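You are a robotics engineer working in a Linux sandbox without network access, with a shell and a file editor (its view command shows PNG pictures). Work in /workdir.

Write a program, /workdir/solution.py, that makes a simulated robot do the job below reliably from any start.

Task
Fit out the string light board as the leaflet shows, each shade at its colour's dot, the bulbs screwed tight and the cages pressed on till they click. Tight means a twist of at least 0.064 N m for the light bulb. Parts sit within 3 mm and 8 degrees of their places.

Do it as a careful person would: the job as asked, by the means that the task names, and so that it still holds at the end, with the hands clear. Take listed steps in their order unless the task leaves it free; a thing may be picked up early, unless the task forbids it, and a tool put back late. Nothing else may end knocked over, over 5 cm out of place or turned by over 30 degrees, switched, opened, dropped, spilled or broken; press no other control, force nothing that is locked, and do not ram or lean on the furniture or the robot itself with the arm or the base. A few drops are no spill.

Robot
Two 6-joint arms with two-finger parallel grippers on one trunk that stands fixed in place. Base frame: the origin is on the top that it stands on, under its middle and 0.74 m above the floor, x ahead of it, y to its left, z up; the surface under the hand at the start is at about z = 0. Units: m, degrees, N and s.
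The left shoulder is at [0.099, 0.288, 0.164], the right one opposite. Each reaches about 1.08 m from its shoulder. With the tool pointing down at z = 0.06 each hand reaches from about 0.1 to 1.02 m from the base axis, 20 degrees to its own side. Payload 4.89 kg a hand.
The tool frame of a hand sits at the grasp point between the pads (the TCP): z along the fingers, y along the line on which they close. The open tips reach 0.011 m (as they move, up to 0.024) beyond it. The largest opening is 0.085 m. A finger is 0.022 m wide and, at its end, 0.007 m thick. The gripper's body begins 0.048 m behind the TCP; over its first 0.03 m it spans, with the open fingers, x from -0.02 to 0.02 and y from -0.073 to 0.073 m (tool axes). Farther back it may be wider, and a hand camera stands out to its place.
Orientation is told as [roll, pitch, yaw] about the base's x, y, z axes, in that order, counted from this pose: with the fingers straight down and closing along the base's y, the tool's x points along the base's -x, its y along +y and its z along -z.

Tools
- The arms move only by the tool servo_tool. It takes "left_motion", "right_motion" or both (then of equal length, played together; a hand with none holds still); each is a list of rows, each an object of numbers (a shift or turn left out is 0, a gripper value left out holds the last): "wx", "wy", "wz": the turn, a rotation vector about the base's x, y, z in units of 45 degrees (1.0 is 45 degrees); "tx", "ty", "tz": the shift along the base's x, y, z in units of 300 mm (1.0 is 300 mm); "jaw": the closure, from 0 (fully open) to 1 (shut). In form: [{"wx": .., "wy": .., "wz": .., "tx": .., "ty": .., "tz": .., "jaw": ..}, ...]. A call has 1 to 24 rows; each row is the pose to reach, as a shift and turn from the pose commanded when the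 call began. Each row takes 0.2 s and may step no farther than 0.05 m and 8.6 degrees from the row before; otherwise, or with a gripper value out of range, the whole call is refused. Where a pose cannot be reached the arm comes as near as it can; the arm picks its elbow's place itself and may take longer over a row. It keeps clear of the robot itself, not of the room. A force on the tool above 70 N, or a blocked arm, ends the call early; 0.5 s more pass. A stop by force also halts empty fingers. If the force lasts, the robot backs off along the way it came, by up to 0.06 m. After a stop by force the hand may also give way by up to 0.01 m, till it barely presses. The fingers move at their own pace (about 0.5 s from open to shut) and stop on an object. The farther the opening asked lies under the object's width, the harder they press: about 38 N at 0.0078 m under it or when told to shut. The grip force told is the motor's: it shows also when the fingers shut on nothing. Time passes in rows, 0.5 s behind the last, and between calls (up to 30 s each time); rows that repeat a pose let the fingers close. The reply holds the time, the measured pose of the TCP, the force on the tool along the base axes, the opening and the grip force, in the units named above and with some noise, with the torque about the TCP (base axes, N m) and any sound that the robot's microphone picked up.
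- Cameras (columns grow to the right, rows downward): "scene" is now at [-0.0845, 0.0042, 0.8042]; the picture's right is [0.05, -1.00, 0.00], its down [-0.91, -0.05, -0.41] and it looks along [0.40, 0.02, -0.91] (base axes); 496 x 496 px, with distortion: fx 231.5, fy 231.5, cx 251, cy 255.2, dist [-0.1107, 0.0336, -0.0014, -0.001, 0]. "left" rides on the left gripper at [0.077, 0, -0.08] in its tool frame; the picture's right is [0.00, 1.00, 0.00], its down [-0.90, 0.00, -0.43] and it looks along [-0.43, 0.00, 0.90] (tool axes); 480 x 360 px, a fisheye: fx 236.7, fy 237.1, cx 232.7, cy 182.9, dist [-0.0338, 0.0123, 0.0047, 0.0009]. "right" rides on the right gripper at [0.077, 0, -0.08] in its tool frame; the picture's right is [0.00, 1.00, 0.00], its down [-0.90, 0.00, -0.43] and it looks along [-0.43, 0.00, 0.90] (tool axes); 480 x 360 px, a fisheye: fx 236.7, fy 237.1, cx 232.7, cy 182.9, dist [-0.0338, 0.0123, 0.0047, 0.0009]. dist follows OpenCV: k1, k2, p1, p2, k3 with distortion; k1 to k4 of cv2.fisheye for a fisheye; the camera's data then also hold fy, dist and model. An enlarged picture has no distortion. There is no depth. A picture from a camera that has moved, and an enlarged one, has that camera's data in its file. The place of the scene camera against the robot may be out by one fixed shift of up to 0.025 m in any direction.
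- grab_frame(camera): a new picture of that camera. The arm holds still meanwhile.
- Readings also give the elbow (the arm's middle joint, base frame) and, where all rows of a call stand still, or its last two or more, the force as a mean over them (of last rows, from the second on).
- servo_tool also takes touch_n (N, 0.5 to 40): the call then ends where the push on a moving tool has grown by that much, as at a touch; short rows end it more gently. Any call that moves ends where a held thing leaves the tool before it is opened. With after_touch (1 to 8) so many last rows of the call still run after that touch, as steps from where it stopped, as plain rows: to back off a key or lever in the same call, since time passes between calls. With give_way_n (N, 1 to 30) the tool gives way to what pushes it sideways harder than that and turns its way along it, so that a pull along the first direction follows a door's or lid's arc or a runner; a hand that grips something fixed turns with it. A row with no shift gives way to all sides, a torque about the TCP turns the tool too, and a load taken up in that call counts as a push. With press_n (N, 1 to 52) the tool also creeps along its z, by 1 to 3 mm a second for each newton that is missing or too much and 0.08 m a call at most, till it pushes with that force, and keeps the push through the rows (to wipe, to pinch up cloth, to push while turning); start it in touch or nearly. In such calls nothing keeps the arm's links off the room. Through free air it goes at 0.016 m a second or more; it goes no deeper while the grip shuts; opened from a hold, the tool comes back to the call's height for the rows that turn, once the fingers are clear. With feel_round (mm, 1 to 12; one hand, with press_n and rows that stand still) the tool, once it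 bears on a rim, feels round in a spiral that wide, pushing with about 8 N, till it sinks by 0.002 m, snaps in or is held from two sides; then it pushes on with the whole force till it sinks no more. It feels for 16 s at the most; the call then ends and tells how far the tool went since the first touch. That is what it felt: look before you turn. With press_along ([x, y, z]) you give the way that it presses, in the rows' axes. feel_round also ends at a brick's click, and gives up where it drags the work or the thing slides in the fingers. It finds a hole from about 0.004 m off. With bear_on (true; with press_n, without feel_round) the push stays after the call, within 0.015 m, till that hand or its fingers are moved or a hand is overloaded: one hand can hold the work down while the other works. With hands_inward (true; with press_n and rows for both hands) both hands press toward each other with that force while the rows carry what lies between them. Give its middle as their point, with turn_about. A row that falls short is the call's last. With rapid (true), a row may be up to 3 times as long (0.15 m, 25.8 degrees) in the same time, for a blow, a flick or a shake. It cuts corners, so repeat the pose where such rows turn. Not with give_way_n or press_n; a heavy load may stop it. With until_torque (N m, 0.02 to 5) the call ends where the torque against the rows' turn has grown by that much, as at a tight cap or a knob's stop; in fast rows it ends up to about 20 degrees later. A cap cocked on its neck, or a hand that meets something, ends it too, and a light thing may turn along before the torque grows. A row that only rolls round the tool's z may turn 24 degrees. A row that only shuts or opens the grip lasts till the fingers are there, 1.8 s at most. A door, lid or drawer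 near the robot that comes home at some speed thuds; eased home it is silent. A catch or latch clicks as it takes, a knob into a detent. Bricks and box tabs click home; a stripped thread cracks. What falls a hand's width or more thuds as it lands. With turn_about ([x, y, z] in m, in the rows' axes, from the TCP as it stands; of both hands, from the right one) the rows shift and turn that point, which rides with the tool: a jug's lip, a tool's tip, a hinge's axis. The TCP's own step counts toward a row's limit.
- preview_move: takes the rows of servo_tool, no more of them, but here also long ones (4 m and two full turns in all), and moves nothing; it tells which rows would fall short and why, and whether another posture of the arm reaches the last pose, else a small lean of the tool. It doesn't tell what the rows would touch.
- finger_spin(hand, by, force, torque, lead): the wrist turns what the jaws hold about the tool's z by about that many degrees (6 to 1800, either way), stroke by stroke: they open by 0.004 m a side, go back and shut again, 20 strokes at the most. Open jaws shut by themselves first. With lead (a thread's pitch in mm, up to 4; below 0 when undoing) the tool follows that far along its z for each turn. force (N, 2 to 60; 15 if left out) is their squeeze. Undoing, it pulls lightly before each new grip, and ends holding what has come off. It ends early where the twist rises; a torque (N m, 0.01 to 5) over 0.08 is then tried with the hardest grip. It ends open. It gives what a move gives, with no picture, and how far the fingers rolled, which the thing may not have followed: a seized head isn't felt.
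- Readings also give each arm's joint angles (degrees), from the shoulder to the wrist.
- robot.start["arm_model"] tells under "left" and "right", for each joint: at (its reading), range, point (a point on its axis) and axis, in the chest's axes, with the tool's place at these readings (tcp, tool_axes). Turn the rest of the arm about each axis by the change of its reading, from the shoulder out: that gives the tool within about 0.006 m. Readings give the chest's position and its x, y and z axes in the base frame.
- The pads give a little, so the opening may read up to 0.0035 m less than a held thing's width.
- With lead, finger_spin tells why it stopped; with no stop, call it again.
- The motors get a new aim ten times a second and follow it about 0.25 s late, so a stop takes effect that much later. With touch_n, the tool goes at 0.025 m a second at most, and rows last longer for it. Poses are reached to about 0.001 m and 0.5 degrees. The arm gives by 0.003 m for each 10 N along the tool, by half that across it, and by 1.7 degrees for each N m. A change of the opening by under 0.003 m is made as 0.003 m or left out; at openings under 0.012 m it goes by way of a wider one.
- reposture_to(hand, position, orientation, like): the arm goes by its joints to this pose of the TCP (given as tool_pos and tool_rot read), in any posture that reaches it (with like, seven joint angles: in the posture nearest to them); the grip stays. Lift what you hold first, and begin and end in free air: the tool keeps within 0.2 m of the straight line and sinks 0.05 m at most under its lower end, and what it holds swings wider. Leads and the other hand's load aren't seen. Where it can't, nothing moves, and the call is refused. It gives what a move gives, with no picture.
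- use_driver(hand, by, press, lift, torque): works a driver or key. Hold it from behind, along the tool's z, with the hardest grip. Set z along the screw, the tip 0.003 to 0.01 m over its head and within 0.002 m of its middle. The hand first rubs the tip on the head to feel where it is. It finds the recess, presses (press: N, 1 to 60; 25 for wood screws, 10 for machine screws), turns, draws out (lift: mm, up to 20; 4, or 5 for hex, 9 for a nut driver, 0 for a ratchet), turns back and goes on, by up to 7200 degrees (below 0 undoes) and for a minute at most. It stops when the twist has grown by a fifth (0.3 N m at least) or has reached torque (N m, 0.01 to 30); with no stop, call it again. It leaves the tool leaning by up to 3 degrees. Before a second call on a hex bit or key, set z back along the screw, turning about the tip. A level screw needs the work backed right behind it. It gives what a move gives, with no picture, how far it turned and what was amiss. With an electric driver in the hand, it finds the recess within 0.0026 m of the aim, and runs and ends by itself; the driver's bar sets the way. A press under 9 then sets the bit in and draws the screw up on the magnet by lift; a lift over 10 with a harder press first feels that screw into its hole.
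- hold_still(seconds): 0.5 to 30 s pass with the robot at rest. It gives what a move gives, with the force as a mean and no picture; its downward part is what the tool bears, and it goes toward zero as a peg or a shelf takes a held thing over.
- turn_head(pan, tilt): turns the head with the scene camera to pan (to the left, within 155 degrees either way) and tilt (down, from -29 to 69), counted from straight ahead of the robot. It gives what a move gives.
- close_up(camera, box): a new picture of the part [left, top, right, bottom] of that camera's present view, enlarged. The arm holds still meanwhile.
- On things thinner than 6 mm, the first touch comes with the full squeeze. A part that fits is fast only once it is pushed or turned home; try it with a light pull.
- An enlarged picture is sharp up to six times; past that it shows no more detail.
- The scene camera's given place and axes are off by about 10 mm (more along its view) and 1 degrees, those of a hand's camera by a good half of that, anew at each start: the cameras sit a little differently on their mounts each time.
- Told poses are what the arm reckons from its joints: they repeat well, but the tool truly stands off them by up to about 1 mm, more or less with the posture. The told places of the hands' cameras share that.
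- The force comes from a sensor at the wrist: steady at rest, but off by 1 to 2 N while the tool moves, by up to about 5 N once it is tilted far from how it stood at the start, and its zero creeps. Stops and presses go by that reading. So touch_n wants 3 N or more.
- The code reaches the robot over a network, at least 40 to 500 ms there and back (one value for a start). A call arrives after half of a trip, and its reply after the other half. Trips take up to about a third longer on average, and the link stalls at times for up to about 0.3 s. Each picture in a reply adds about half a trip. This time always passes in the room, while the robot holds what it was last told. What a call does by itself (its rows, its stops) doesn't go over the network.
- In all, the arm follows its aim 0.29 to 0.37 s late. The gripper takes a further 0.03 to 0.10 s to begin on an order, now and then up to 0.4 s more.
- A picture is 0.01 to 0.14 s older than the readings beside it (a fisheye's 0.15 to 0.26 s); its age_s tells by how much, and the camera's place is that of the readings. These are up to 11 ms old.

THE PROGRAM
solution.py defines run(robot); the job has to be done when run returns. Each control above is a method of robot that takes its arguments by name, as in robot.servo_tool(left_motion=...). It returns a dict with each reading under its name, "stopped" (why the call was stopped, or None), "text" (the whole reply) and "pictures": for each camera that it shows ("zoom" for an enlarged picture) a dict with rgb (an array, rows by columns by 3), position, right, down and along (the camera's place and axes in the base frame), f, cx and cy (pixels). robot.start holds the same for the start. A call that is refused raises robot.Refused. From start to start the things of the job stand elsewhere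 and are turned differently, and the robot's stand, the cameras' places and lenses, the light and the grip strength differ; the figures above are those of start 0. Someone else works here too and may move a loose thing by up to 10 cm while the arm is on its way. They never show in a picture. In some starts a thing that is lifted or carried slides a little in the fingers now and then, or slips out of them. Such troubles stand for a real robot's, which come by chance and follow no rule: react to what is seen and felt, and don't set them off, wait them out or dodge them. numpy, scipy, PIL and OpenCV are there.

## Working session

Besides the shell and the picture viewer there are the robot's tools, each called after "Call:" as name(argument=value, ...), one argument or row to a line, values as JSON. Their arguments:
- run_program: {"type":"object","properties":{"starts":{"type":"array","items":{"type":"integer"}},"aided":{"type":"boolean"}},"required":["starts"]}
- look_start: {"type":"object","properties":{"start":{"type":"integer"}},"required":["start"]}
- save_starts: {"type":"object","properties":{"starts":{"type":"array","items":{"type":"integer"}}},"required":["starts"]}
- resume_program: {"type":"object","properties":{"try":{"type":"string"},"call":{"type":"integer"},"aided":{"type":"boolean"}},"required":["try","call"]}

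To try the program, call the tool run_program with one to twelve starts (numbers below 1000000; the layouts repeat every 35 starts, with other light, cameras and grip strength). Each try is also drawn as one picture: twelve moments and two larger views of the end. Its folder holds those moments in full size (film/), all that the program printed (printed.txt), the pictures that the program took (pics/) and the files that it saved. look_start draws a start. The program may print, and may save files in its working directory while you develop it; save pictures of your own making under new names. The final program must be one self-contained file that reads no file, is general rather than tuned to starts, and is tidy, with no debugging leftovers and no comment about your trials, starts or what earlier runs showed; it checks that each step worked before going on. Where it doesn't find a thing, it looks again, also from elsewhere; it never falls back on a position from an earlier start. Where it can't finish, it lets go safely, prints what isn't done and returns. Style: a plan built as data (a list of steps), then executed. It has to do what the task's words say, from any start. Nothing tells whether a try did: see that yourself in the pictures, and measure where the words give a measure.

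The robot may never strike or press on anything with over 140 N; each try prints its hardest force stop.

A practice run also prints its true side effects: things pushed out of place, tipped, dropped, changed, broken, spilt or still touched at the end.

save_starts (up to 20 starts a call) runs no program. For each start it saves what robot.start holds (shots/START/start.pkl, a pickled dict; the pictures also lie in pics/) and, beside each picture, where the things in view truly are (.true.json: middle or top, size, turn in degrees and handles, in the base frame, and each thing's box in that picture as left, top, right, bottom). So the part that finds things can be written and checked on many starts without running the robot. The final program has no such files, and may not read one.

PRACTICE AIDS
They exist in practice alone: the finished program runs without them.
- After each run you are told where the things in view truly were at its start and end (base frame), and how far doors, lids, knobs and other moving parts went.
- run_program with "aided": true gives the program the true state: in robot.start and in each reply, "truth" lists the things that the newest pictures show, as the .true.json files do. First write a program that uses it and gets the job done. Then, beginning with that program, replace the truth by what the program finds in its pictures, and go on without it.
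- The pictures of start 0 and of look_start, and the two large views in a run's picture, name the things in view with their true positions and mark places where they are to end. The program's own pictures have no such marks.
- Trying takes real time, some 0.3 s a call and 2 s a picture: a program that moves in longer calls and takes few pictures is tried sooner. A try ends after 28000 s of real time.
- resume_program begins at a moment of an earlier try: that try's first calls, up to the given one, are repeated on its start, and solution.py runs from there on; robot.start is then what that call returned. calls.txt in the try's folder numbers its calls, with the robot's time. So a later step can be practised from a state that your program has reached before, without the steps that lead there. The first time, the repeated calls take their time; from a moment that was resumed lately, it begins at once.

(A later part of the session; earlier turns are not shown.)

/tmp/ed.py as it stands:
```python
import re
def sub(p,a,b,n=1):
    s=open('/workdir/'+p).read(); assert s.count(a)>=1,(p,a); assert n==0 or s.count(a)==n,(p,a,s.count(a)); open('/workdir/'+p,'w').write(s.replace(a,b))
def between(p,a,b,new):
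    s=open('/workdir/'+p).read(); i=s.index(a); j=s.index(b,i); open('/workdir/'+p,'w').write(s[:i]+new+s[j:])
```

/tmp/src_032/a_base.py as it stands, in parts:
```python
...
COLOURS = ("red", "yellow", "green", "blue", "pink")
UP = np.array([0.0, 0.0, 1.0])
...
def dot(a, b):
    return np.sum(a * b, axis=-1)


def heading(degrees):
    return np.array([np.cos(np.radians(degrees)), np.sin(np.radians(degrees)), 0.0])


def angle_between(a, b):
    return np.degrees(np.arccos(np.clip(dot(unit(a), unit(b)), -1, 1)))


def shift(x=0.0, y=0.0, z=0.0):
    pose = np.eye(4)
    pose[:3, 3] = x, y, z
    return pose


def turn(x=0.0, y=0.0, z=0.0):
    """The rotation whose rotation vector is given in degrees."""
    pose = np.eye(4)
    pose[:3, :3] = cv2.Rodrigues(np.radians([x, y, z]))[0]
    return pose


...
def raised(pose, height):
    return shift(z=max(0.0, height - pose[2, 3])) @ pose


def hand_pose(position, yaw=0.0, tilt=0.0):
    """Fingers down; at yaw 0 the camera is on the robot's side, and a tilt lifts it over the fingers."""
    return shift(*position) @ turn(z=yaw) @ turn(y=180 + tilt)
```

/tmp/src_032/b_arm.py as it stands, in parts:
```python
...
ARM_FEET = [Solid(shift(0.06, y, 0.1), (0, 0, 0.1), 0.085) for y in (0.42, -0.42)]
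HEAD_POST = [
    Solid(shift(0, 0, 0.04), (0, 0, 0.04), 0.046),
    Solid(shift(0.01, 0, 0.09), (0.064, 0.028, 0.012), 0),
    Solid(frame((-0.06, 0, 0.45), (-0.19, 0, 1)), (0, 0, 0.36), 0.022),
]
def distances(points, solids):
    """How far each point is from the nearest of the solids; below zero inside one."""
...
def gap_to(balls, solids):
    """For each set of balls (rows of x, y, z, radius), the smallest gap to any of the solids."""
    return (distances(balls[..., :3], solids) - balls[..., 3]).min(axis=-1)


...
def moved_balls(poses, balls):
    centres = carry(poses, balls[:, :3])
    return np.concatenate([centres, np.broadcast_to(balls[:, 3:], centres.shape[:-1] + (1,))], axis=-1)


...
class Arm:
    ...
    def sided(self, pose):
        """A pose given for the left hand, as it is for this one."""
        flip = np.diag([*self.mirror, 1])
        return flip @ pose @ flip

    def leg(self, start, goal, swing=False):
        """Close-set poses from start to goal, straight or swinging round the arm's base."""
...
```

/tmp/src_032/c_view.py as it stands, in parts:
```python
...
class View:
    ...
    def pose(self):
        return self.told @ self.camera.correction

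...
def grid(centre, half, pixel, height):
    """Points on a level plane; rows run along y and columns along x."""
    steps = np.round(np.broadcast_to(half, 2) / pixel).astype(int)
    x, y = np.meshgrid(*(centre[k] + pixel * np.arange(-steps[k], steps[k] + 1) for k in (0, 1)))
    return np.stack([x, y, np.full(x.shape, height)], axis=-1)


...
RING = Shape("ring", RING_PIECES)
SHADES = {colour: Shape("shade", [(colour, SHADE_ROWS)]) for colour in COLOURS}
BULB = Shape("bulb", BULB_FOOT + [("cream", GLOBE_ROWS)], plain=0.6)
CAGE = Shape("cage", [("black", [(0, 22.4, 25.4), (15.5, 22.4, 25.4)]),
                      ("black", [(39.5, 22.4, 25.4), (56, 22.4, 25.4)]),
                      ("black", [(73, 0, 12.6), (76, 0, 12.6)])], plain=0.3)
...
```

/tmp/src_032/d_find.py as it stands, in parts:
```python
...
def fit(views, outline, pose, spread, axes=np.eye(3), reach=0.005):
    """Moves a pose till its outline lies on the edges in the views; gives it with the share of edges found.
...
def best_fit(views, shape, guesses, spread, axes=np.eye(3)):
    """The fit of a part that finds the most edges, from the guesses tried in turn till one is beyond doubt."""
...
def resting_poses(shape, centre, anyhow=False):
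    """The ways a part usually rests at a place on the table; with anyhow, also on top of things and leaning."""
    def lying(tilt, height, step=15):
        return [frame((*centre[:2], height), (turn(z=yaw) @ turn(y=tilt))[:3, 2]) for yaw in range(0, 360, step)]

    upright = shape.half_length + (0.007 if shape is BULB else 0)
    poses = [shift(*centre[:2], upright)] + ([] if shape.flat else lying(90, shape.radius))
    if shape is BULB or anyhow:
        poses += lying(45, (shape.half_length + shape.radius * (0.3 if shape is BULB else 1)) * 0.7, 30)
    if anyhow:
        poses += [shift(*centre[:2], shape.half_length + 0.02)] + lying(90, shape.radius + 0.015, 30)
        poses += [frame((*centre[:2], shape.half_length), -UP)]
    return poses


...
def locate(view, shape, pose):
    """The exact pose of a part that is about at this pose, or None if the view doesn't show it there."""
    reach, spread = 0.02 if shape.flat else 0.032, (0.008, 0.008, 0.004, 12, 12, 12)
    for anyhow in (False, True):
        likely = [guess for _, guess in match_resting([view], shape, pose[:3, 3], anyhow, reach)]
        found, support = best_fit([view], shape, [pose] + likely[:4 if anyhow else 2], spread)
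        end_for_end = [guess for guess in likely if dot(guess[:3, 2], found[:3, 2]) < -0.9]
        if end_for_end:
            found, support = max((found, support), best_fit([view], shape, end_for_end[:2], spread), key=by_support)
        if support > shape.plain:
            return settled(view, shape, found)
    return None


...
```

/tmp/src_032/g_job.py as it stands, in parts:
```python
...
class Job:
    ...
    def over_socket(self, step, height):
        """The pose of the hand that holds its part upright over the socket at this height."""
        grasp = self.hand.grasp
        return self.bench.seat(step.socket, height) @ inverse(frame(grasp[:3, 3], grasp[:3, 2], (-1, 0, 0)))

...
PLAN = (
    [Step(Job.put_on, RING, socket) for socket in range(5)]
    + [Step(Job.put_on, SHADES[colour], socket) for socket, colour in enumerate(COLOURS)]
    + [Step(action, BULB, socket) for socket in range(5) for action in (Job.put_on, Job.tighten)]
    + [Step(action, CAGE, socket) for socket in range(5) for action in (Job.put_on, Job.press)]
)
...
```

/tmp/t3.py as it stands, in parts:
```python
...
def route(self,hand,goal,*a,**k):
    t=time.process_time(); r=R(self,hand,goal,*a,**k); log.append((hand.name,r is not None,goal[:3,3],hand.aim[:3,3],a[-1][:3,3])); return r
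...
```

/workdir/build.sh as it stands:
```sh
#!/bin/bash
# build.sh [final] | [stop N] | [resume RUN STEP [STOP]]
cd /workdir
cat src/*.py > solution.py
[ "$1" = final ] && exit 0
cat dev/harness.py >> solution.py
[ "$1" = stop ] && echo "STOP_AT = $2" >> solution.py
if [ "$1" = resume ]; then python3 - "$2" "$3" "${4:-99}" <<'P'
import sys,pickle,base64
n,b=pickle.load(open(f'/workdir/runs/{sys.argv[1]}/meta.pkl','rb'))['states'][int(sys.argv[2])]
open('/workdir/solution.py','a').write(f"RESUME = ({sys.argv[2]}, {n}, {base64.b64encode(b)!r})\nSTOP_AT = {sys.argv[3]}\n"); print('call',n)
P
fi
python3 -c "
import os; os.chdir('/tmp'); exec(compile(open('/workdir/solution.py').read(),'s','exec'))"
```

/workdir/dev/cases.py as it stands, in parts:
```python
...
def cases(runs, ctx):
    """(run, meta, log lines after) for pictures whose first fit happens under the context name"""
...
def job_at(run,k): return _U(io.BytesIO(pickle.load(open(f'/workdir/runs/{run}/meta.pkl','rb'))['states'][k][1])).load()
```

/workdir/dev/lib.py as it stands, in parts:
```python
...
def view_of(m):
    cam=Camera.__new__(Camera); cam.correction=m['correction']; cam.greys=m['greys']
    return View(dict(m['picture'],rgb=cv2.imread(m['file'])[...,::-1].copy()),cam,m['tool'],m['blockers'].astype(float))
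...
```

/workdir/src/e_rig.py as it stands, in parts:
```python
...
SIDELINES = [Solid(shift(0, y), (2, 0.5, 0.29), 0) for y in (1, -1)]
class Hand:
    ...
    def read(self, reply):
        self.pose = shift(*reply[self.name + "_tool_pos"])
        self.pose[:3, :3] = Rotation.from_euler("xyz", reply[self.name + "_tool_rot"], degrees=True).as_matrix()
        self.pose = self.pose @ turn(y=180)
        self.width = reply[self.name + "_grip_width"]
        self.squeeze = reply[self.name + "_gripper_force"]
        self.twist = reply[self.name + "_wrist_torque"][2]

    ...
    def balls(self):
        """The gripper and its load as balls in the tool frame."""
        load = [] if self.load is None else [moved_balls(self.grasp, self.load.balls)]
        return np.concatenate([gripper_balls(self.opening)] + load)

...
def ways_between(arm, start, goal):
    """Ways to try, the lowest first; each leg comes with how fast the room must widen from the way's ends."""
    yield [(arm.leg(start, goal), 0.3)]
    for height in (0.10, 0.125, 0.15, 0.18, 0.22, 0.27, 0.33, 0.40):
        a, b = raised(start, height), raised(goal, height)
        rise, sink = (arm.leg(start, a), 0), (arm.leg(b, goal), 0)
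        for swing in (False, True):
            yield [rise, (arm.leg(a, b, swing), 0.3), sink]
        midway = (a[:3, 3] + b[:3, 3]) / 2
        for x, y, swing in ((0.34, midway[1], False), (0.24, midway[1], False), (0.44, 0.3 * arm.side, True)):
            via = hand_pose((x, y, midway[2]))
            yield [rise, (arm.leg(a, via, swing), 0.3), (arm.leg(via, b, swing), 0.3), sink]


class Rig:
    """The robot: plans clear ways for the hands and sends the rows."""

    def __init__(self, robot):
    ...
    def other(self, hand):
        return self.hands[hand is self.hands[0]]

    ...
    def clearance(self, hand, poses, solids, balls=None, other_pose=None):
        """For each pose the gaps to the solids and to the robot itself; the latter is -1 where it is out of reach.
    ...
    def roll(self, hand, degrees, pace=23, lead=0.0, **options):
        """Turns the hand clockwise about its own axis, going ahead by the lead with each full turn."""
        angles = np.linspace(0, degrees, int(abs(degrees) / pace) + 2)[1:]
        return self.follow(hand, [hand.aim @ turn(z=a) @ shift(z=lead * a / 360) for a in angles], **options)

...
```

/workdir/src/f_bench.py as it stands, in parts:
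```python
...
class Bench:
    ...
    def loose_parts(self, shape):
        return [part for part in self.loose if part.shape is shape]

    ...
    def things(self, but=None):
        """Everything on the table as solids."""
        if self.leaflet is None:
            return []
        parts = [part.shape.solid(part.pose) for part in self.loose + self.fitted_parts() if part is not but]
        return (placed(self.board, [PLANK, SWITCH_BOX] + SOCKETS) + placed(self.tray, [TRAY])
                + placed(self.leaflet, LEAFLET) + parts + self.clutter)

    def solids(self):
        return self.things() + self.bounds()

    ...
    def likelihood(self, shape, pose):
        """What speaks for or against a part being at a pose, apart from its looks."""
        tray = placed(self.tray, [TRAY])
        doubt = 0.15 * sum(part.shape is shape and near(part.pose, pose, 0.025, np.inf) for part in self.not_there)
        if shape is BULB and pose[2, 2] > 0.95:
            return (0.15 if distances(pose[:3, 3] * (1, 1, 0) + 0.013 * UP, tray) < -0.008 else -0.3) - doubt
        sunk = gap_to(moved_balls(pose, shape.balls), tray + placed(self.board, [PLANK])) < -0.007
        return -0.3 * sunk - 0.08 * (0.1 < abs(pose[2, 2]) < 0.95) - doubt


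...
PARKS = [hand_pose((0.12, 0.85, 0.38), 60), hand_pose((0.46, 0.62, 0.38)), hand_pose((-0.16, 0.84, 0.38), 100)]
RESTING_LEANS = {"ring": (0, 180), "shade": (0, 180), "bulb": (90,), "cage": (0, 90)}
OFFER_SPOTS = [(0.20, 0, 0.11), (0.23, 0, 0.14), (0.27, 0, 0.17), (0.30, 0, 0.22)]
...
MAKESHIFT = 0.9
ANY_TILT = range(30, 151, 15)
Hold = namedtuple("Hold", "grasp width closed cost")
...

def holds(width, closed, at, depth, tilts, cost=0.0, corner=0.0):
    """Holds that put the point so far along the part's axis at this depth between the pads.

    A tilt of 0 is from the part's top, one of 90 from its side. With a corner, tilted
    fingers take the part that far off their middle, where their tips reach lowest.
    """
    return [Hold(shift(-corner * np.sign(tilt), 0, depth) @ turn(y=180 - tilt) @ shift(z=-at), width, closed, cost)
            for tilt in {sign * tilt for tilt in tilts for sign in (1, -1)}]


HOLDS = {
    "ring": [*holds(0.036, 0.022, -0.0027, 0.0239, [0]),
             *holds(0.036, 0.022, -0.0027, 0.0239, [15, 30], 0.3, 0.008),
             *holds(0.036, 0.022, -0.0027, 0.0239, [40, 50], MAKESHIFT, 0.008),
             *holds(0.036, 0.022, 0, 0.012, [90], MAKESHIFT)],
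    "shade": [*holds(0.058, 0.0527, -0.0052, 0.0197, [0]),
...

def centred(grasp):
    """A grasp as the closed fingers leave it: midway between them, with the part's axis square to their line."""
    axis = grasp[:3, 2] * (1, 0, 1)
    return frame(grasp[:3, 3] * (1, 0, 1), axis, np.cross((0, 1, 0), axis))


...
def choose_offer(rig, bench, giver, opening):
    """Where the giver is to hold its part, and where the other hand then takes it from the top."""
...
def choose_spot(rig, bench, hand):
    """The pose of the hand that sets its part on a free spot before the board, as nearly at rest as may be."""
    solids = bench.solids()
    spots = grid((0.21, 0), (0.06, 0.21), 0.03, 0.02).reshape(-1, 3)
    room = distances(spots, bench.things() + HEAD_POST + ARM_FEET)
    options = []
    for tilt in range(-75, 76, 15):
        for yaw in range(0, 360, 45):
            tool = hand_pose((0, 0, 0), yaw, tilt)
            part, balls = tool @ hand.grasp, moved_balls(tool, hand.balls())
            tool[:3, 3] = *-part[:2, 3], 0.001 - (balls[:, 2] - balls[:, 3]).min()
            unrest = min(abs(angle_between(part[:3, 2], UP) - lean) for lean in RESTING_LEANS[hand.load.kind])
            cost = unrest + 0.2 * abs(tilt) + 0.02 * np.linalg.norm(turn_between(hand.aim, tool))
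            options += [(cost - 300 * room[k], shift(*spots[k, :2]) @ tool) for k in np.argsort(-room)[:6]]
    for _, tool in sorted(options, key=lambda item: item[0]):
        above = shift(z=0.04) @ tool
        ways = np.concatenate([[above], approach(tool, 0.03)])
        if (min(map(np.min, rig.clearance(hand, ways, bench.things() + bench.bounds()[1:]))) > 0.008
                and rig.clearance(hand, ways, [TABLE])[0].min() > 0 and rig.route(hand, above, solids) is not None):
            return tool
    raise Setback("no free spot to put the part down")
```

```bash
cd /workdir && python3 - <<'E'
exec(open('/tmp/ed.py').read())
sub('src/f_bench.py','''*holds(0.036, 0.022, -0.0027, 0.0239, [40, 50], MAKESHIFT, 0.008),''','''*holds(0.036, 0.022, -0.002, 0.0239, [40, 50], MAKESHIFT, 0.009),''')
E
cat > /tmp/t5.py <<'E'
exec(open('/workdir/dev/lib.py').read()); exec(open('/workdir/dev/cases.py').read())
J=job_at('034_start110',5); b=J.bench; rig=J.rig; h,o=rig.hands; part=b.loose_parts(PLAN[5].shape)[0]; b.loose.remove(part)
o.aim=o.arm.sided(PARKS[2]); h.load=part.shape; h.grasp=shift(0,0,0.0145)@turn(y=180); h.opening=0.0527; J.hand=h
for z in (0.068,0.118):
    h.aim=hand_pose((0.2956,-0.4552,z),-118); goal=J.over_socket(PLAN[5],0.061+0.0085+0.008)
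    print(z,[rig.route(o,o.arm.sided(k),b.solids()) is not None for k in PARKS],[rig.route(h,goal,b.solids(),other_pose=o.arm.sided(k)) is not None for k in PARKS])
    print(np.array(rig.clearance(h,np.stack([h.aim,goal]),b.solids())))
    for i,legs in enumerate(ways_between(h.arm,h.aim,goal)):
        if i in (0,1,2,6,7,11,12,16,17,21,22,26,27,31,32):
            print(i,[np.round(1e3*np.r_[np.array(rig.clearance(h,P,b.solids())).min(axis=1),gap_to(moved_balls(P,h.balls()),SIDELINES).min()]).astype(int).tolist() for P,_ in legs])
    break
E
python3 /tmp/t5.py; python3 /tmp/t4.py ring
```

```text
0.068 [False, False, True] [False, False, False]
[[0.045  0.0103]
 [0.0132 0.0663]]
0 [[1, 13, 0]]
1 [[45, -1000, 0], [16, -1000, 0], [10, 66, 356]]
2 [[45, -1000, 0], [16, -1000, 0], [10, 66, 356]]
6 [[45, -1000, 0], [41, -1000, 0], [10, 66, 356]]
7 [[45, -1000, 0], [40, -1000, 0], [10, 66, 356]]
11 [[45, -1000, 0], [66, -1000, 0], [10, 66, 356]]
12 [[45, -1000, 0], [59, -1000, 0], [10, 66, 356]]
16 [[45, -1000, 0], [96, -1000, 0], [10, 66, 356]]
17 [[45, -1000, 0], [85, -1000, 0], [10, 66, 356]]
21 [[45, -1000, 0], [127, -1000, 4], [10, 66, 356]]
22 [[45, -1000, 0], [123, -1000, 4], [10, 66, 356]]
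26 [[45, -1000, 0], [129, -1000, 8], [10, 66, 356]]
27 [[45, -1000, 0], [129, -1000, 8], [10, 66, 356]]
31 [[45, -1000, 0], [131, -1000, 27], [10, 66, 356]]
32 [[45, -1000, 0], [131, -1000, 27], [10, 66, 356]]
       14   17   20   23   26   29   32   35   38   41   44   47   50   53   56   59   62   65   68
  -3    .    .    .    .    .    .    .  m17   m2    #    #    X  m18  m26   11    .    .    .    .
   0    .    .    .    .    .    .    9    #    #    #    #    #   m4  m21    7    .    .    .    .
   3    .    .    .    .    .    .   m8    #    #    #    #    #    #  m16    4    .    .    .    .
   6    .    .    .    .    .    .   m5    #    #    #    #    #    #  m14  m25   12    .    .    .
   9    .    .    .    .    .    .   m8    #    #    #    #    #    #  m16    4    .    .    .    .
  12    .    .    .    .    .    .    8    #    #    #    #    #   m4  m21    7    .    .    .    .
  15    .    .    .    .    .    .    .    5   m2    #    #   m8  m19    4   11    .    .    .    .
  18    .    .    .    .    .    .    .    .    .    9  m19  m22    5   10    .    .    .    .    .
  21    .    .    .    .    .    .    .    .    .    .    .    .    .    .    .    .    .    .    .
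  24    .    .    .    .    .    .    .    .    .    .    .    .    .    .    .    .    .    .    .
  27    .    .    .    .    .    .    .    .    .    .    .    .    .    .    .    .    .    .    .
```

```bash
cd /workdir && python3 - <<'E'
exec(open('/tmp/ed.py').read())
sub('src/e_rig.py','''(arm.leg(via, b, swing), 0.3), sink]
''','''(arm.leg(via, b, swing), 0.3), sink]
    for height in (0.125, 0.18, 0.27):    # at the end of its reach, an arm can rise only on a slant
        a, b = raised(start, height), raised(goal, height)
        yield [(arm.leg(start, b), 0.3), (arm.leg(b, goal), 0)]
        yield [(arm.leg(start, a), 0), (arm.leg(a, goal), 0.3)]
''')
E
python3 /tmp/t5.py | head -1; ./build.sh resume 034_start106 5 6
```

```text
0.068 [False, False, True] [True, False, True]
call 201
```

Call:
resume_program(
  try="034_start106",
  call=201,
  aided=true,
)

```text
start 106: the program ran to its end; ended at 621 s after 66 calls; force stops 0; side effects: none; picture: runs/035_start106/film.png
truly, at the start (base frame, m): light board middle [0.375, -0.157, 0.031], turned -89.0 degrees; sealing ring middle [0.271, -0.066, 0.004], turned -95.0 degrees; red shade middle [0.143, -0.534, 0.009], turned 86.0 degrees; sealing ring middle [0.162, -0.082, 0.004], turned 128.0 degrees; yellow shade middle [0.266, 0.043, 0.009], turned -117.0 degrees; sealing ring middle [0.173, -0.166, 0.004], turned -174.0 degrees; green shade middle [0.223, 0.162, 0.009], turned -87.0 degrees; sealing ring middle [0.242, -0.175, 0.004], turned -169.0 degrees; blue shade middle [0.265, -0.427, 0.009], turned -69.0 degrees; sealing ring middle [0.284, -0.265, 0.004], turned -96.0 degrees; pink shade middle [0.292, 0.293, 0.009], turned -5.0 degrees; light bulb middle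 [0.491, -0.052, 0.044], turned -89.0 degrees; bulb cage middle [0.342, 0.151, 0.025], turned 140.0 degrees; light bulb middle [0.492, -0.11, 0.044], turned -89.0 degrees; bulb cage middle [0.461, 0.165, 0.025], turned -46.0 degrees; light bulb middle [0.492, -0.168, 0.044], turned -89.0 degrees
truly, at the end (base frame, m): light board middle [0.374, -0.158, 0.031], turned -88.0 degrees; sealing ring middle [0.37, 0.012, 0.049], turned 68.0 degrees; red shade middle [0.369, 0.012, 0.062], turned 144.0 degrees; sealing ring middle [0.376, -0.223, 0.049], turned 138.0 degrees; yellow shade middle [0.266, 0.043, 0.009], turned -117.0 degrees; sealing ring middle [0.372, -0.066, 0.049], turned -179.0 degrees; green shade middle [0.223, 0.162, 0.009], turned -87.0 degrees; sealing ring middle [0.374, -0.144, 0.049], turned -171.0 degrees; blue shade middle [0.265, -0.427, 0.009], turned -69.0 degrees; sealing ring middle [0.379, -0.3, 0.049], turned -133.0 degrees; pink shade middle [0.292, 0.293, 0.009], turned -5.0 degrees; light bulb middle [0.491, -0.052, 0.044], turned -89.0 degrees; bulb cage middle [0.342, 0.151, 0.025], turned 140.0 degrees; light bulb middle [0.492, -0.11, 0.044], turned -89.0 degrees; bulb cage middle [0.461, 0.165, 0.025], turned -46.0 degrees; light bulb middle [0.492, -0.168, 0.044], turned -89.0 degrees
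put_on: stopped in row 18 (right hand): the held thing left the tool; the commanded pose is now the measured one
The board is fitted out.
calls 267 t 621 pics 19 cpu 21
```

```bash
cd /workdir && grep -vE "close_on|sight_part|w85" runs/035_start106/log.txt | cut -c1-150 | head -70
```

```text
 201    0.0  === step 5
 201    0.0  put_on red 0
 201    0.0    fetch 
 201    0.0      pick right part(140,-534,8) tilt30 gap45.5 open76 cost0.2 cpu0.3
 202  454.4      . L 24r (251.5,507.5,320.3) (0,0,49) w36.8 g0.1 F(0.3,-0.1,-0.4) Tz0.010   
 203  457.4      . L 10r (120.3,850.2,380.1) (0,0,60) w36.8 g0.1 F(0.9,0.3,0.6) Tz-0.010   
 204  464.2      . R 24r (157.2,-566.1,81.0) (0,-30,120) w76.4 g0.1 F(0.7,-1.6,1.0) Tz-0.050   
 205  465.4      . R 1r (157.3,-566.1,81.0) (0,-30,120) w76.4 g0.0 F(0.9,-1.3,1.2) Tz-0.030   
 206  465.4        fit shade sup0.92 at(142.2,-531.7,9.3) tilt0.4 moved(2.2,2.3,0.8) err(-0.8,2.3,0.3) tilt0 yaw86.0
 206  465.4      pick right part(142,-531,9) tilt40 gap45.3 open76 cost0.9 cpu0.2
 207  468.0      . R 4r (166.6,-572.7,74.4) (-0,-40,120) w76.4 g0.0 F(1.4,-2.2,1.1) Tz-0.030   
 208  468.0        fit shade sup0.94 at(141.8,-531.4,9.0) tilt0.8 moved(-0.0,-0.3,0.5) err(-1.2,2.6,0.0) tilt0 yaw86.0
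 208  468.0      pick right part(142,-531,9) tilt40 gap45.5 open76 cost0.9 cpu0.2
 209  470.0      . R 1r (166.6,-572.7,74.4) (-0,-40,120) w76.4 g0.0 F(1.5,-2.1,1.0) Tz-0.020   
 210  471.2        . R 1r (166.6,-572.7,74.4) (-0,-40,120) w76.4 g0.1 F(1.3,-2.1,1.0) Tz-0.030   
 211  474.8        . R 2r (145.2,-536.6,25.2) (-0,-40,120) w76.4 g0.1 F(1.8,-2.2,1.0) Tz0.030 {'touch_n': 6}  
 212  476.6        . R 3r (145.4,-536.7,25.3) (0,-40,120) w57.5 g16.9 F(1.7,-2.3,1.6) Tz-0.010   
 213  478.5      . R 4r (159.5,-561.1,59.7) (0,-40,120) w57.5 g17.6 F(1.5,-2.0,0.8) Tz-0.030   
 213  478.5      put_down 
 214  484.6        . R 24r (260.7,-456.4,126.0) (-31,24,-94) w57.5 g16.8 F(1.4,-1.4,0.5) Tz-0.040   
 215  489.2        . R 21r (262.4,-306.9,124.9) (38,15,55) w52.8 g0.1 F(1.0,-0.7,0.7) Tz-0.090  stopped in row 18 (right hand): the held thing left th
 215  489.2        SETBACK stopped in row 18 (right hand): the held thing left the tool; the commanded pose is now the measured one
 215  489.2  recover 
 216  491.4    . R 6r (293.3,-316.3,163.0) (38,15,55) w52.8 g0.1 F(0.8,-0.8,0.8) Tz-0.090   
 216  491.4  put_on red 0
 216  491.4    fetch 
 216  491.4      survey 
 217  496.7        . R 17r (319.8,-599.7,320.1) (-0,25,0) w84.8 g0.1 F(0.2,0.1,0.8) Tz-0.010   
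 219  499.6        . R 7r (420.7,-420.2,340.2) (0,15,0) w84.8 g0.1 F(-0.3,-0.8,0.1) Tz-0.040   
 221  502.3        . R 6r (519.5,-259.5,359.6) (0,15,-0) w84.8 g0.0 F(-0.4,-0.2,0.4) Tz-0.030   
 223  505.0        . R 6r (419.9,-120.0,340.7) (0,15,-0) w84.8 g0.0 F(0.4,-0.1,0.5) Tz-0.030   
 225  507.8        . R 6r (279.7,-120.4,279.9) (0,25,-0) w84.8 g0.0 F(0.6,0.4,0.4) Tz0.000   
 227  510.9        . R 7r (330.3,-330.0,279.8) (0,30,0) w84.8 g0.0 F(0.0,0.1,0.8) Tz-0.020   
 229  515.5        . R 15r (119.6,-849.8,379.9) (0,0,-60) w84.8 g0.1 F(0.0,0.2,-0.1) Tz-0.030   
 241  532.7      missing [0, 0, 0, 0, 0, 0, 0, 0] clutter 16
 241  532.7        loose bulb (492,-227,44) tilt0
 241  532.7        loose bulb (489,-51,44) tilt0
 241  532.7        loose bulb (490,-111,44) tilt0
 241  532.7        loose bulb (491,-169,44) tilt0
 241  532.7        loose bulb (477,-345,19) tilt90
 241  532.7        loose cage (480,-467,25) tilt90
 241  532.7        loose cage (460,166,25) tilt90
 241  532.7        loose cage (471,68,38) tilt0
 241  532.7        loose cage (366,-490,25) tilt90
 241  532.7        loose cage (342,151,25) tilt90
 241  532.7        loose red (65,-326,8) tilt0
 241  532.7        loose yellow (265,42,8) tilt0
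 241  532.7        loose green (224,162,8) tilt0
 241  532.7        loose blue (263,-427,8) tilt0
 241  532.7        loose pink (291,293,8) tilt0
 241  532.7      pick right part(65,-326,8) tilt50 gap9.5 open76 cost0.9 cpu0.4
 243  559.0      . R 24r (283.5,-207.5,243.5) (-14,11,37) w76.0 g0.0 F(-0.5,1.4,0.2) Tz0.050   
 244  563.0      . R 15r (65.3,-266.5,65.1) (-0,50,90) w76.0 g0.0 F(-0.3,3.3,-0.1) Tz0.080   
 245  563.0        fit shade sup0.34 at(70.6,-322.8,7.7) tilt7.3 moved(5.6,3.2,-0.8) err(-4.4,-8.8,-21.3) tilt71 yaw24.0
 245  563.0        fit shade sup0.50 at(74.1,-317.7,25.9) tilt48.4 moved(9.1,8.3,17.4) err(-0.9,-3.7,-3.1) tilt71 yaw24.0
 245  563.0      pick right part(74,-318,26) tilt48 gap20.5 open76 cost0.0 cpu0.0
 246  565.6      . R 4r (74.4,-258.6,79.1) (-11,47,75) w76.0 g0.0 F(-0.5,3.2,-0.3) Tz0.100   
 247  565.6        fit shade sup0.56 at(74.1,-316.8,27.1) tilt52.6 moved(-0.1,0.9,1.2) err(-0.9,-2.8,-1.9) tilt71 yaw24.0
 247  565.6      pick right part(74,-317,27) tilt38 gap21.1 open76 cost0.2 cpu0.1
 248  572.2      . R 24r (76.1,-262.6,83.9) (-17,-36,-66) w76.0 g0.0 F(-0.3,3.0,-0.2) Tz0.070   
 249  574.4      . R 6r (76.7,-263.9,84.9) (-0,-38,-93) w76.0 g0.2 F(-0.5,2.8,-0.2) Tz0.090   
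 250  574.4        fit shade sup0.76 at(72.7,-312.5,28.7) tilt54.5 moved(-1.4,4.3,1.7) err(-2.3,1.5,-0.3) tilt71 yaw24.0
 250  574.4      pick right part(73,-312,29) tilt40 gap23.1 open76 cost0.2 cpu0.1
 251  576.2      . R 1r (76.7,-263.9,84.9) (-0,-38,-93) w76.0 g0.0 F(-0.7,2.8,-0.2) Tz0.110   
 252  577.6        . R 2r (79.8,-260.4,82.4) (-10,-38,-83) w76.0 g0.1 F(-0.4,2.7,0.0) Tz0.100   
 253  581.0        . R 2r (73.2,-299.4,35.4) (-10,-38,-83) w76.0 g0.0 F(-0.3,2.7,0.1) Tz0.090 {'touch_n': 6}  
 254  583.5        . R 3r (73.2,-299.4,35.3) (-10,-38,-83) w59.2 g17.1 F(-0.2,2.7,0.0) Tz0.080   
 255  585.3      . R 4r (77.8,-270.3,70.0) (-10,-38,-83) w59.2 g17.2 F(-0.2,2.8,-0.3) Tz0.090   
 255  585.3    line_up 
 256  590.9      . R 22r (366.2,12.2,92.5) (0,15,2) w59.2 g17.3 F(0.3,-0.1,0.7) Tz-0.020   
```

```bash
cd /workdir && cat > /tmp/t5.py <<'E'
exec(open('/workdir/dev/lib.py').read()); exec(open('/workdir/dev/cases.py').read())
import time
for run,k in (('034_start110',8),('034_start119',8),('034_start119',26)):
  J=job_at(run,k); b=J.bench; rig=J.rig
  for h in rig.hands:
    o=rig.other(h); o.aim=o.arm.sided(PARKS[0]); o.load=None; h.aim=h.arm.sided(hand_pose((0.25,0.15,0.1))); out=[]
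    for shape in ([SHADES['blue']] if k==8 else [BULB,CAGE]):
      for hold in HOLDS[shape.kind]:
        t=round(angle_between(hold.grasp[:3,2],-UP))
        if t<106 and not (shape.flat and t==90): continue
        h.load=shape; h.grasp=hold.grasp; h.opening=hold.closed
        try: of,tk=choose_offer(rig,b,h,HOLDS[shape.kind][0].width+0.018); r=f'ok z{of[2,3]:.2f} lean{angle_between(of[:3,2],-UP):.0f}/{angle_between(tk[:3,2],-UP):.0f}'
        except Setback: r='NO'
        out.append(f'{shape.kind}{t}{"m" if hold.cost==MAKESHIFT else ""}:{r}')
    h.load=None; print(run,h.name,out,flush=True)
E
python3 /tmp/t5.py
```

```text
034_start110 left ['shade90:NO', 'shade90:ok z0.11 lean30/60', 'shade180:NO', 'shade180:NO', 'shade130m:NO', 'shade150m:NO', 'shade130m:NO', 'shade150m:NO']
034_start110 right ['shade90:NO', 'shade90:ok z0.11 lean30/60', 'shade180:NO', 'shade180:NO', 'shade130m:NO', 'shade150m:NO', 'shade130m:NO', 'shade150m:NO']
034_start119 left ['shade90:NO', 'shade90:ok z0.11 lean30/60', 'shade180:NO', 'shade180:NO', 'shade130m:NO', 'shade150m:NO', 'shade130m:NO', 'shade150m:NO']
034_start119 right ['shade90:NO', 'shade90:ok z0.11 lean30/60', 'shade180:NO', 'shade180:NO', 'shade130m:NO', 'shade150m:NO', 'shade130m:NO', 'shade150m:NO']
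034_start119 left ['bulb180:NO', 'bulb180:NO', 'bulb135m:NO', 'bulb120m:ok z0.23 lean60/60', 'bulb150m:NO', 'bulb150m:NO', 'bulb120m:ok z0.23 lean60/60', 'bulb135m:NO', 'cage180:NO', 'cage180:NO', 'cage135m:NO', 'cage120m:ok z0.23 lean60/60', 'cage150m:NO', 'cage150m:NO', 'cage120m:ok z0.23 lean60/60', 'cage135m:NO']
034_start119 right ['bulb180:NO', 'bulb180:NO', 'bulb135m:NO', 'bulb120m:ok z0.23 lean60/60', 'bulb150m:NO', 'bulb150m:NO', 'bulb120m:ok z0.23 lean60/60', 'bulb135m:NO', 'cage180:NO', 'cage180:NO', 'cage135m:NO', 'cage120m:ok z0.23 lean60/60', 'cage150m:NO', 'cage150m:NO', 'cage120m:ok z0.23 lean60/60', 'cage135m:NO']
```

```bash
cd /workdir && python3 - <<'E'
exec(open('/tmp/ed.py').read())
sub('src/d_find.py','''    if shape is BULB or anyhow:
        poses += lying(45, (shape.half_length + shape.radius * (0.3 if shape is BULB else 1)) * 0.7, 30)
''','''    if shape is BULB or anyhow:
        foot = shape.half_length, shape.radius * (0.3 if shape is BULB else 1), 0
        for tilt in (25, 45, 68, 90) if shape.flat else (45,):
            poses += lying(tilt, dot(heading(tilt), foot), 30)
''')
sub('src/d_find.py','''    reach, spread = 0.02 if shape.flat else 0.032, (0.008, 0.008, 0.004, 12, 12, 12)
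''','''    spread = (0.008, 0.008, 0.004, 12, 12, 12)
''')
sub('src/d_find.py','''pose[:3, 3], anyhow, reach)]''','''pose[:3, 3], anyhow, 0.032)]''')
sub('src/d_find.py','''        end_for_end = [guess for guess in likely if dot(guess[:3, 2], found[:3, 2]) < -0.9]
        if end_for_end:
            found, support = max((found, support), best_fit([view], shape, end_for_end[:2], spread), key=by_support)
''','''        end_for_end = [guess for guess in likely if dot(guess[:3, 2], found[:3, 2]) < -0.9][:2]
        if shape is not RING:
            other = best_fit([view], shape, end_for_end + [found @ turn(x=180)], spread)
            found, support = max((found, support), other, key=by_support)
''')
sub('src/f_bench.py','''0.08 * (0.1 < abs(pose[2, 2]) < 0.95) - doubt''','''0.08 * (abs(pose[2, 2]) > 0.1 and pose[2, 2] < 0.95) - doubt''')
sub('src/f_bench.py','''"shade": (0, 180)''','''"shade": (0,)''')
sub('src/f_bench.py','''ANY_TILT = range(30, 151, 15)''','''ANY_TILT = range(30, 181, 15)''')
between('src/f_bench.py','''def holds(width''','''def centred''','''def holds(width, closed, at, depth, tilts, cost=0.0, corner=0.0, signs=(1, -1)):
    """Holds that put the point so far along the part's axis at this depth between the pads.

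    A tilt of 0 is from the part's top, one of 90 from its side; with a plus sign, the top points to the camera's
    side. With a corner, tilted fingers take the part that far off their middle, where their tips reach lowest.
    """
    return [Hold(shift(-corner * np.sign(np.tan(np.radians(tilt))), 0, depth) @ turn(y=180 - tilt) @ shift(z=-at),
                 width, closed, cost) for tilt in {sign * tilt for tilt in tilts for sign in signs}]


HOLDS = {
    "ring": [*holds(0.036, 0.022, -0.0027, 0.0239, [0]),
             *holds(0.036, 0.022, -0.0027, 0.0239, [15, 30], 0.3, 0.008),
             *holds(0.036, 0.022, -0.002, 0.0239, [40, 50], MAKESHIFT, 0.009),
             *holds(0.036, 0.022, 0, 0.012, [70, 90], MAKESHIFT)],
    "shade": [*holds(0.058, 0.0527, -0.0052, 0.0197, [0]),
              *holds(0.058, 0.0527, -0.0065, 0.0197, [15, 30], 0.2, 0.008),
              *holds(0.058, 0.0527, -0.004, 0.0197, [40, 50], MAKESHIFT, 0.008),
              *holds(0.058, 0.0527, 0, 0.008, [70, 90, 110], MAKESHIFT),
              *holds(0.058, 0.0527, 0.004, 0.0197, [138], MAKESHIFT, 0.008, signs=[1])],
    "bulb": [*holds(0.037, 0.033, 0, 0.024, [0]),
             *holds(0.029, 0.023, -0.019, 0.0075, [75, 90, 105], 0.3),
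             *holds(0.029, 0.023, -0.019, 0.017, [90], 0.5),
             *holds(0.013, 0.007, -0.033, 0.012, [90], 0.45),
             *holds(0.037, 0.032, 0.012, 0.014, ANY_TILT, MAKESHIFT),
             *holds(0.037, 0.032, 0.022, 0.014, [90], MAKESHIFT)],
    "cage": [*holds(0.051, 0.045, 0, 0.022, [0]),
             *holds(0.051, 0.045, -0.028, 0.004, [75, 90, 105], 0.3),
             *holds(0.051, 0.045, -0.019, 0.004, [90], 0.5),
             *holds(0.051, 0.045, 0.010, 0.008, ANY_TILT, MAKESHIFT)],
}


''')
between('src/f_bench.py','''    solids = bench.solids()
    spots = grid''','''    for _, tool in sorted(options, key=lambda item: item[0]):
        above''','''    solids, rests = bench.solids(), RESTING_LEANS[hand.load.kind]
    spots = grid((0.21, 0), (0.06, 0.21), 0.03, 0.02).reshape(-1, 3)
    room = np.minimum(distances(spots, bench.things() + HEAD_POST + ARM_FEET), 0.08)
    appeal = 300 * room - 20 * np.linalg.norm(spots - hand.aim[:3, 3], axis=1)
    options = []
    for tilt in range(-75, 76, 15):
        for yaw in range(0, 360, 45):
            tool = hand_pose((0, 0, 0), yaw, tilt)
            part, balls = tool @ hand.grasp, moved_balls(tool, hand.balls())
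            lows = balls[:, 2] - balls[:, 3]
            drop = lows[-len(hand.load.balls):].min() - lows.min()
            cost = min(abs(angle_between(part[:3, 2], UP) - lean) for lean in rests) + 0.2 * abs(tilt) + 1500 * drop
            for k in np.argsort(-appeal)[:12]:
                there = shift(*(spots[k, :2] - part[:2, 3]), 0.001 - lows.min()) @ tool
                options.append((cost - appeal[k] + 0.05 * abs(hand.arm.roll(there) - hand.arm.roll(hand.aim)), there))
''')
E
cat > /tmp/t6.py <<'E'
exec(open('/workdir/dev/lib.py').read()); exec(open('/workdir/dev/cases.py').read())
import sys,time
runs=[os.path.basename(d) for d in sorted(glob.glob('runs/03[24]_*'))][int(sys.argv[1])::2]
res=[]
for m in cases(runs,'sight_part'):
    name,guess,(pose,sup)=m['fits'][0]
    if name not in COLOURS: continue
    v=view_of(m); sh=BYNAME[name]; sp=(0.008,0.008,0.004,12,12,12)
    a=fit([v],sh.outline,pose,sp)[1]; b=fit([v],sh.outline,pose@turn(x=180),sp)[1]
    res.append((round(sup-b,2),round(sup,2),round(b,2),m['run'],m['n'],name))
res.sort(); print(len(res),res[:6],np.median([r[0] for r in res]))
E
(python3 /tmp/t6.py 0 > /tmp/o1 2>&1 & python3 /tmp/t6.py 1 > /tmp/o2 2>&1; wait); cat /tmp/o1 /tmp/o2
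```

```text
63 [(np.float64(0.04), np.float64(0.88), np.float64(0.84), '032_start86', 193, 'green'), (np.float64(0.04), np.float64(0.93), np.float64(0.89), '034_start108', 167, 'red'), (np.float64(0.05), np.float64(0.9), np.float64(0.85), '032_start86', 177, 'yellow'), (np.float64(0.05), np.float64(0.93), np.float64(0.88), '032_start76', 290, 'pink'), (np.float64(0.06), np.float64(1.0), np.float64(0.94), '032_start86', 223, 'pink'), (np.float64(0.09), np.float64(0.97), np.float64(0.88), '034_start108', 183, 'yellow')] 0.22
64 [(np.float64(0.0), 0.0, np.float64(0.0), '034_start109', 198, 'red'), (np.float64(0.02), np.float64(0.93), np.float64(0.91), '034_start106', 246, 'blue'), (np.float64(0.04), np.float64(0.93), np.float64(0.89), '034_start111', 263, 'pink'), (np.float64(0.05), np.float64(0.93), np.float64(0.88), '032_start72', 199, 'red'), (np.float64(0.05), np.float64(0.93), np.float64(0.89), '034_start109', 229, 'red'), (np.float64(0.05), np.float64(0.94), np.float64(0.89), '034_start76', 223, 'pink')] 0.2
```

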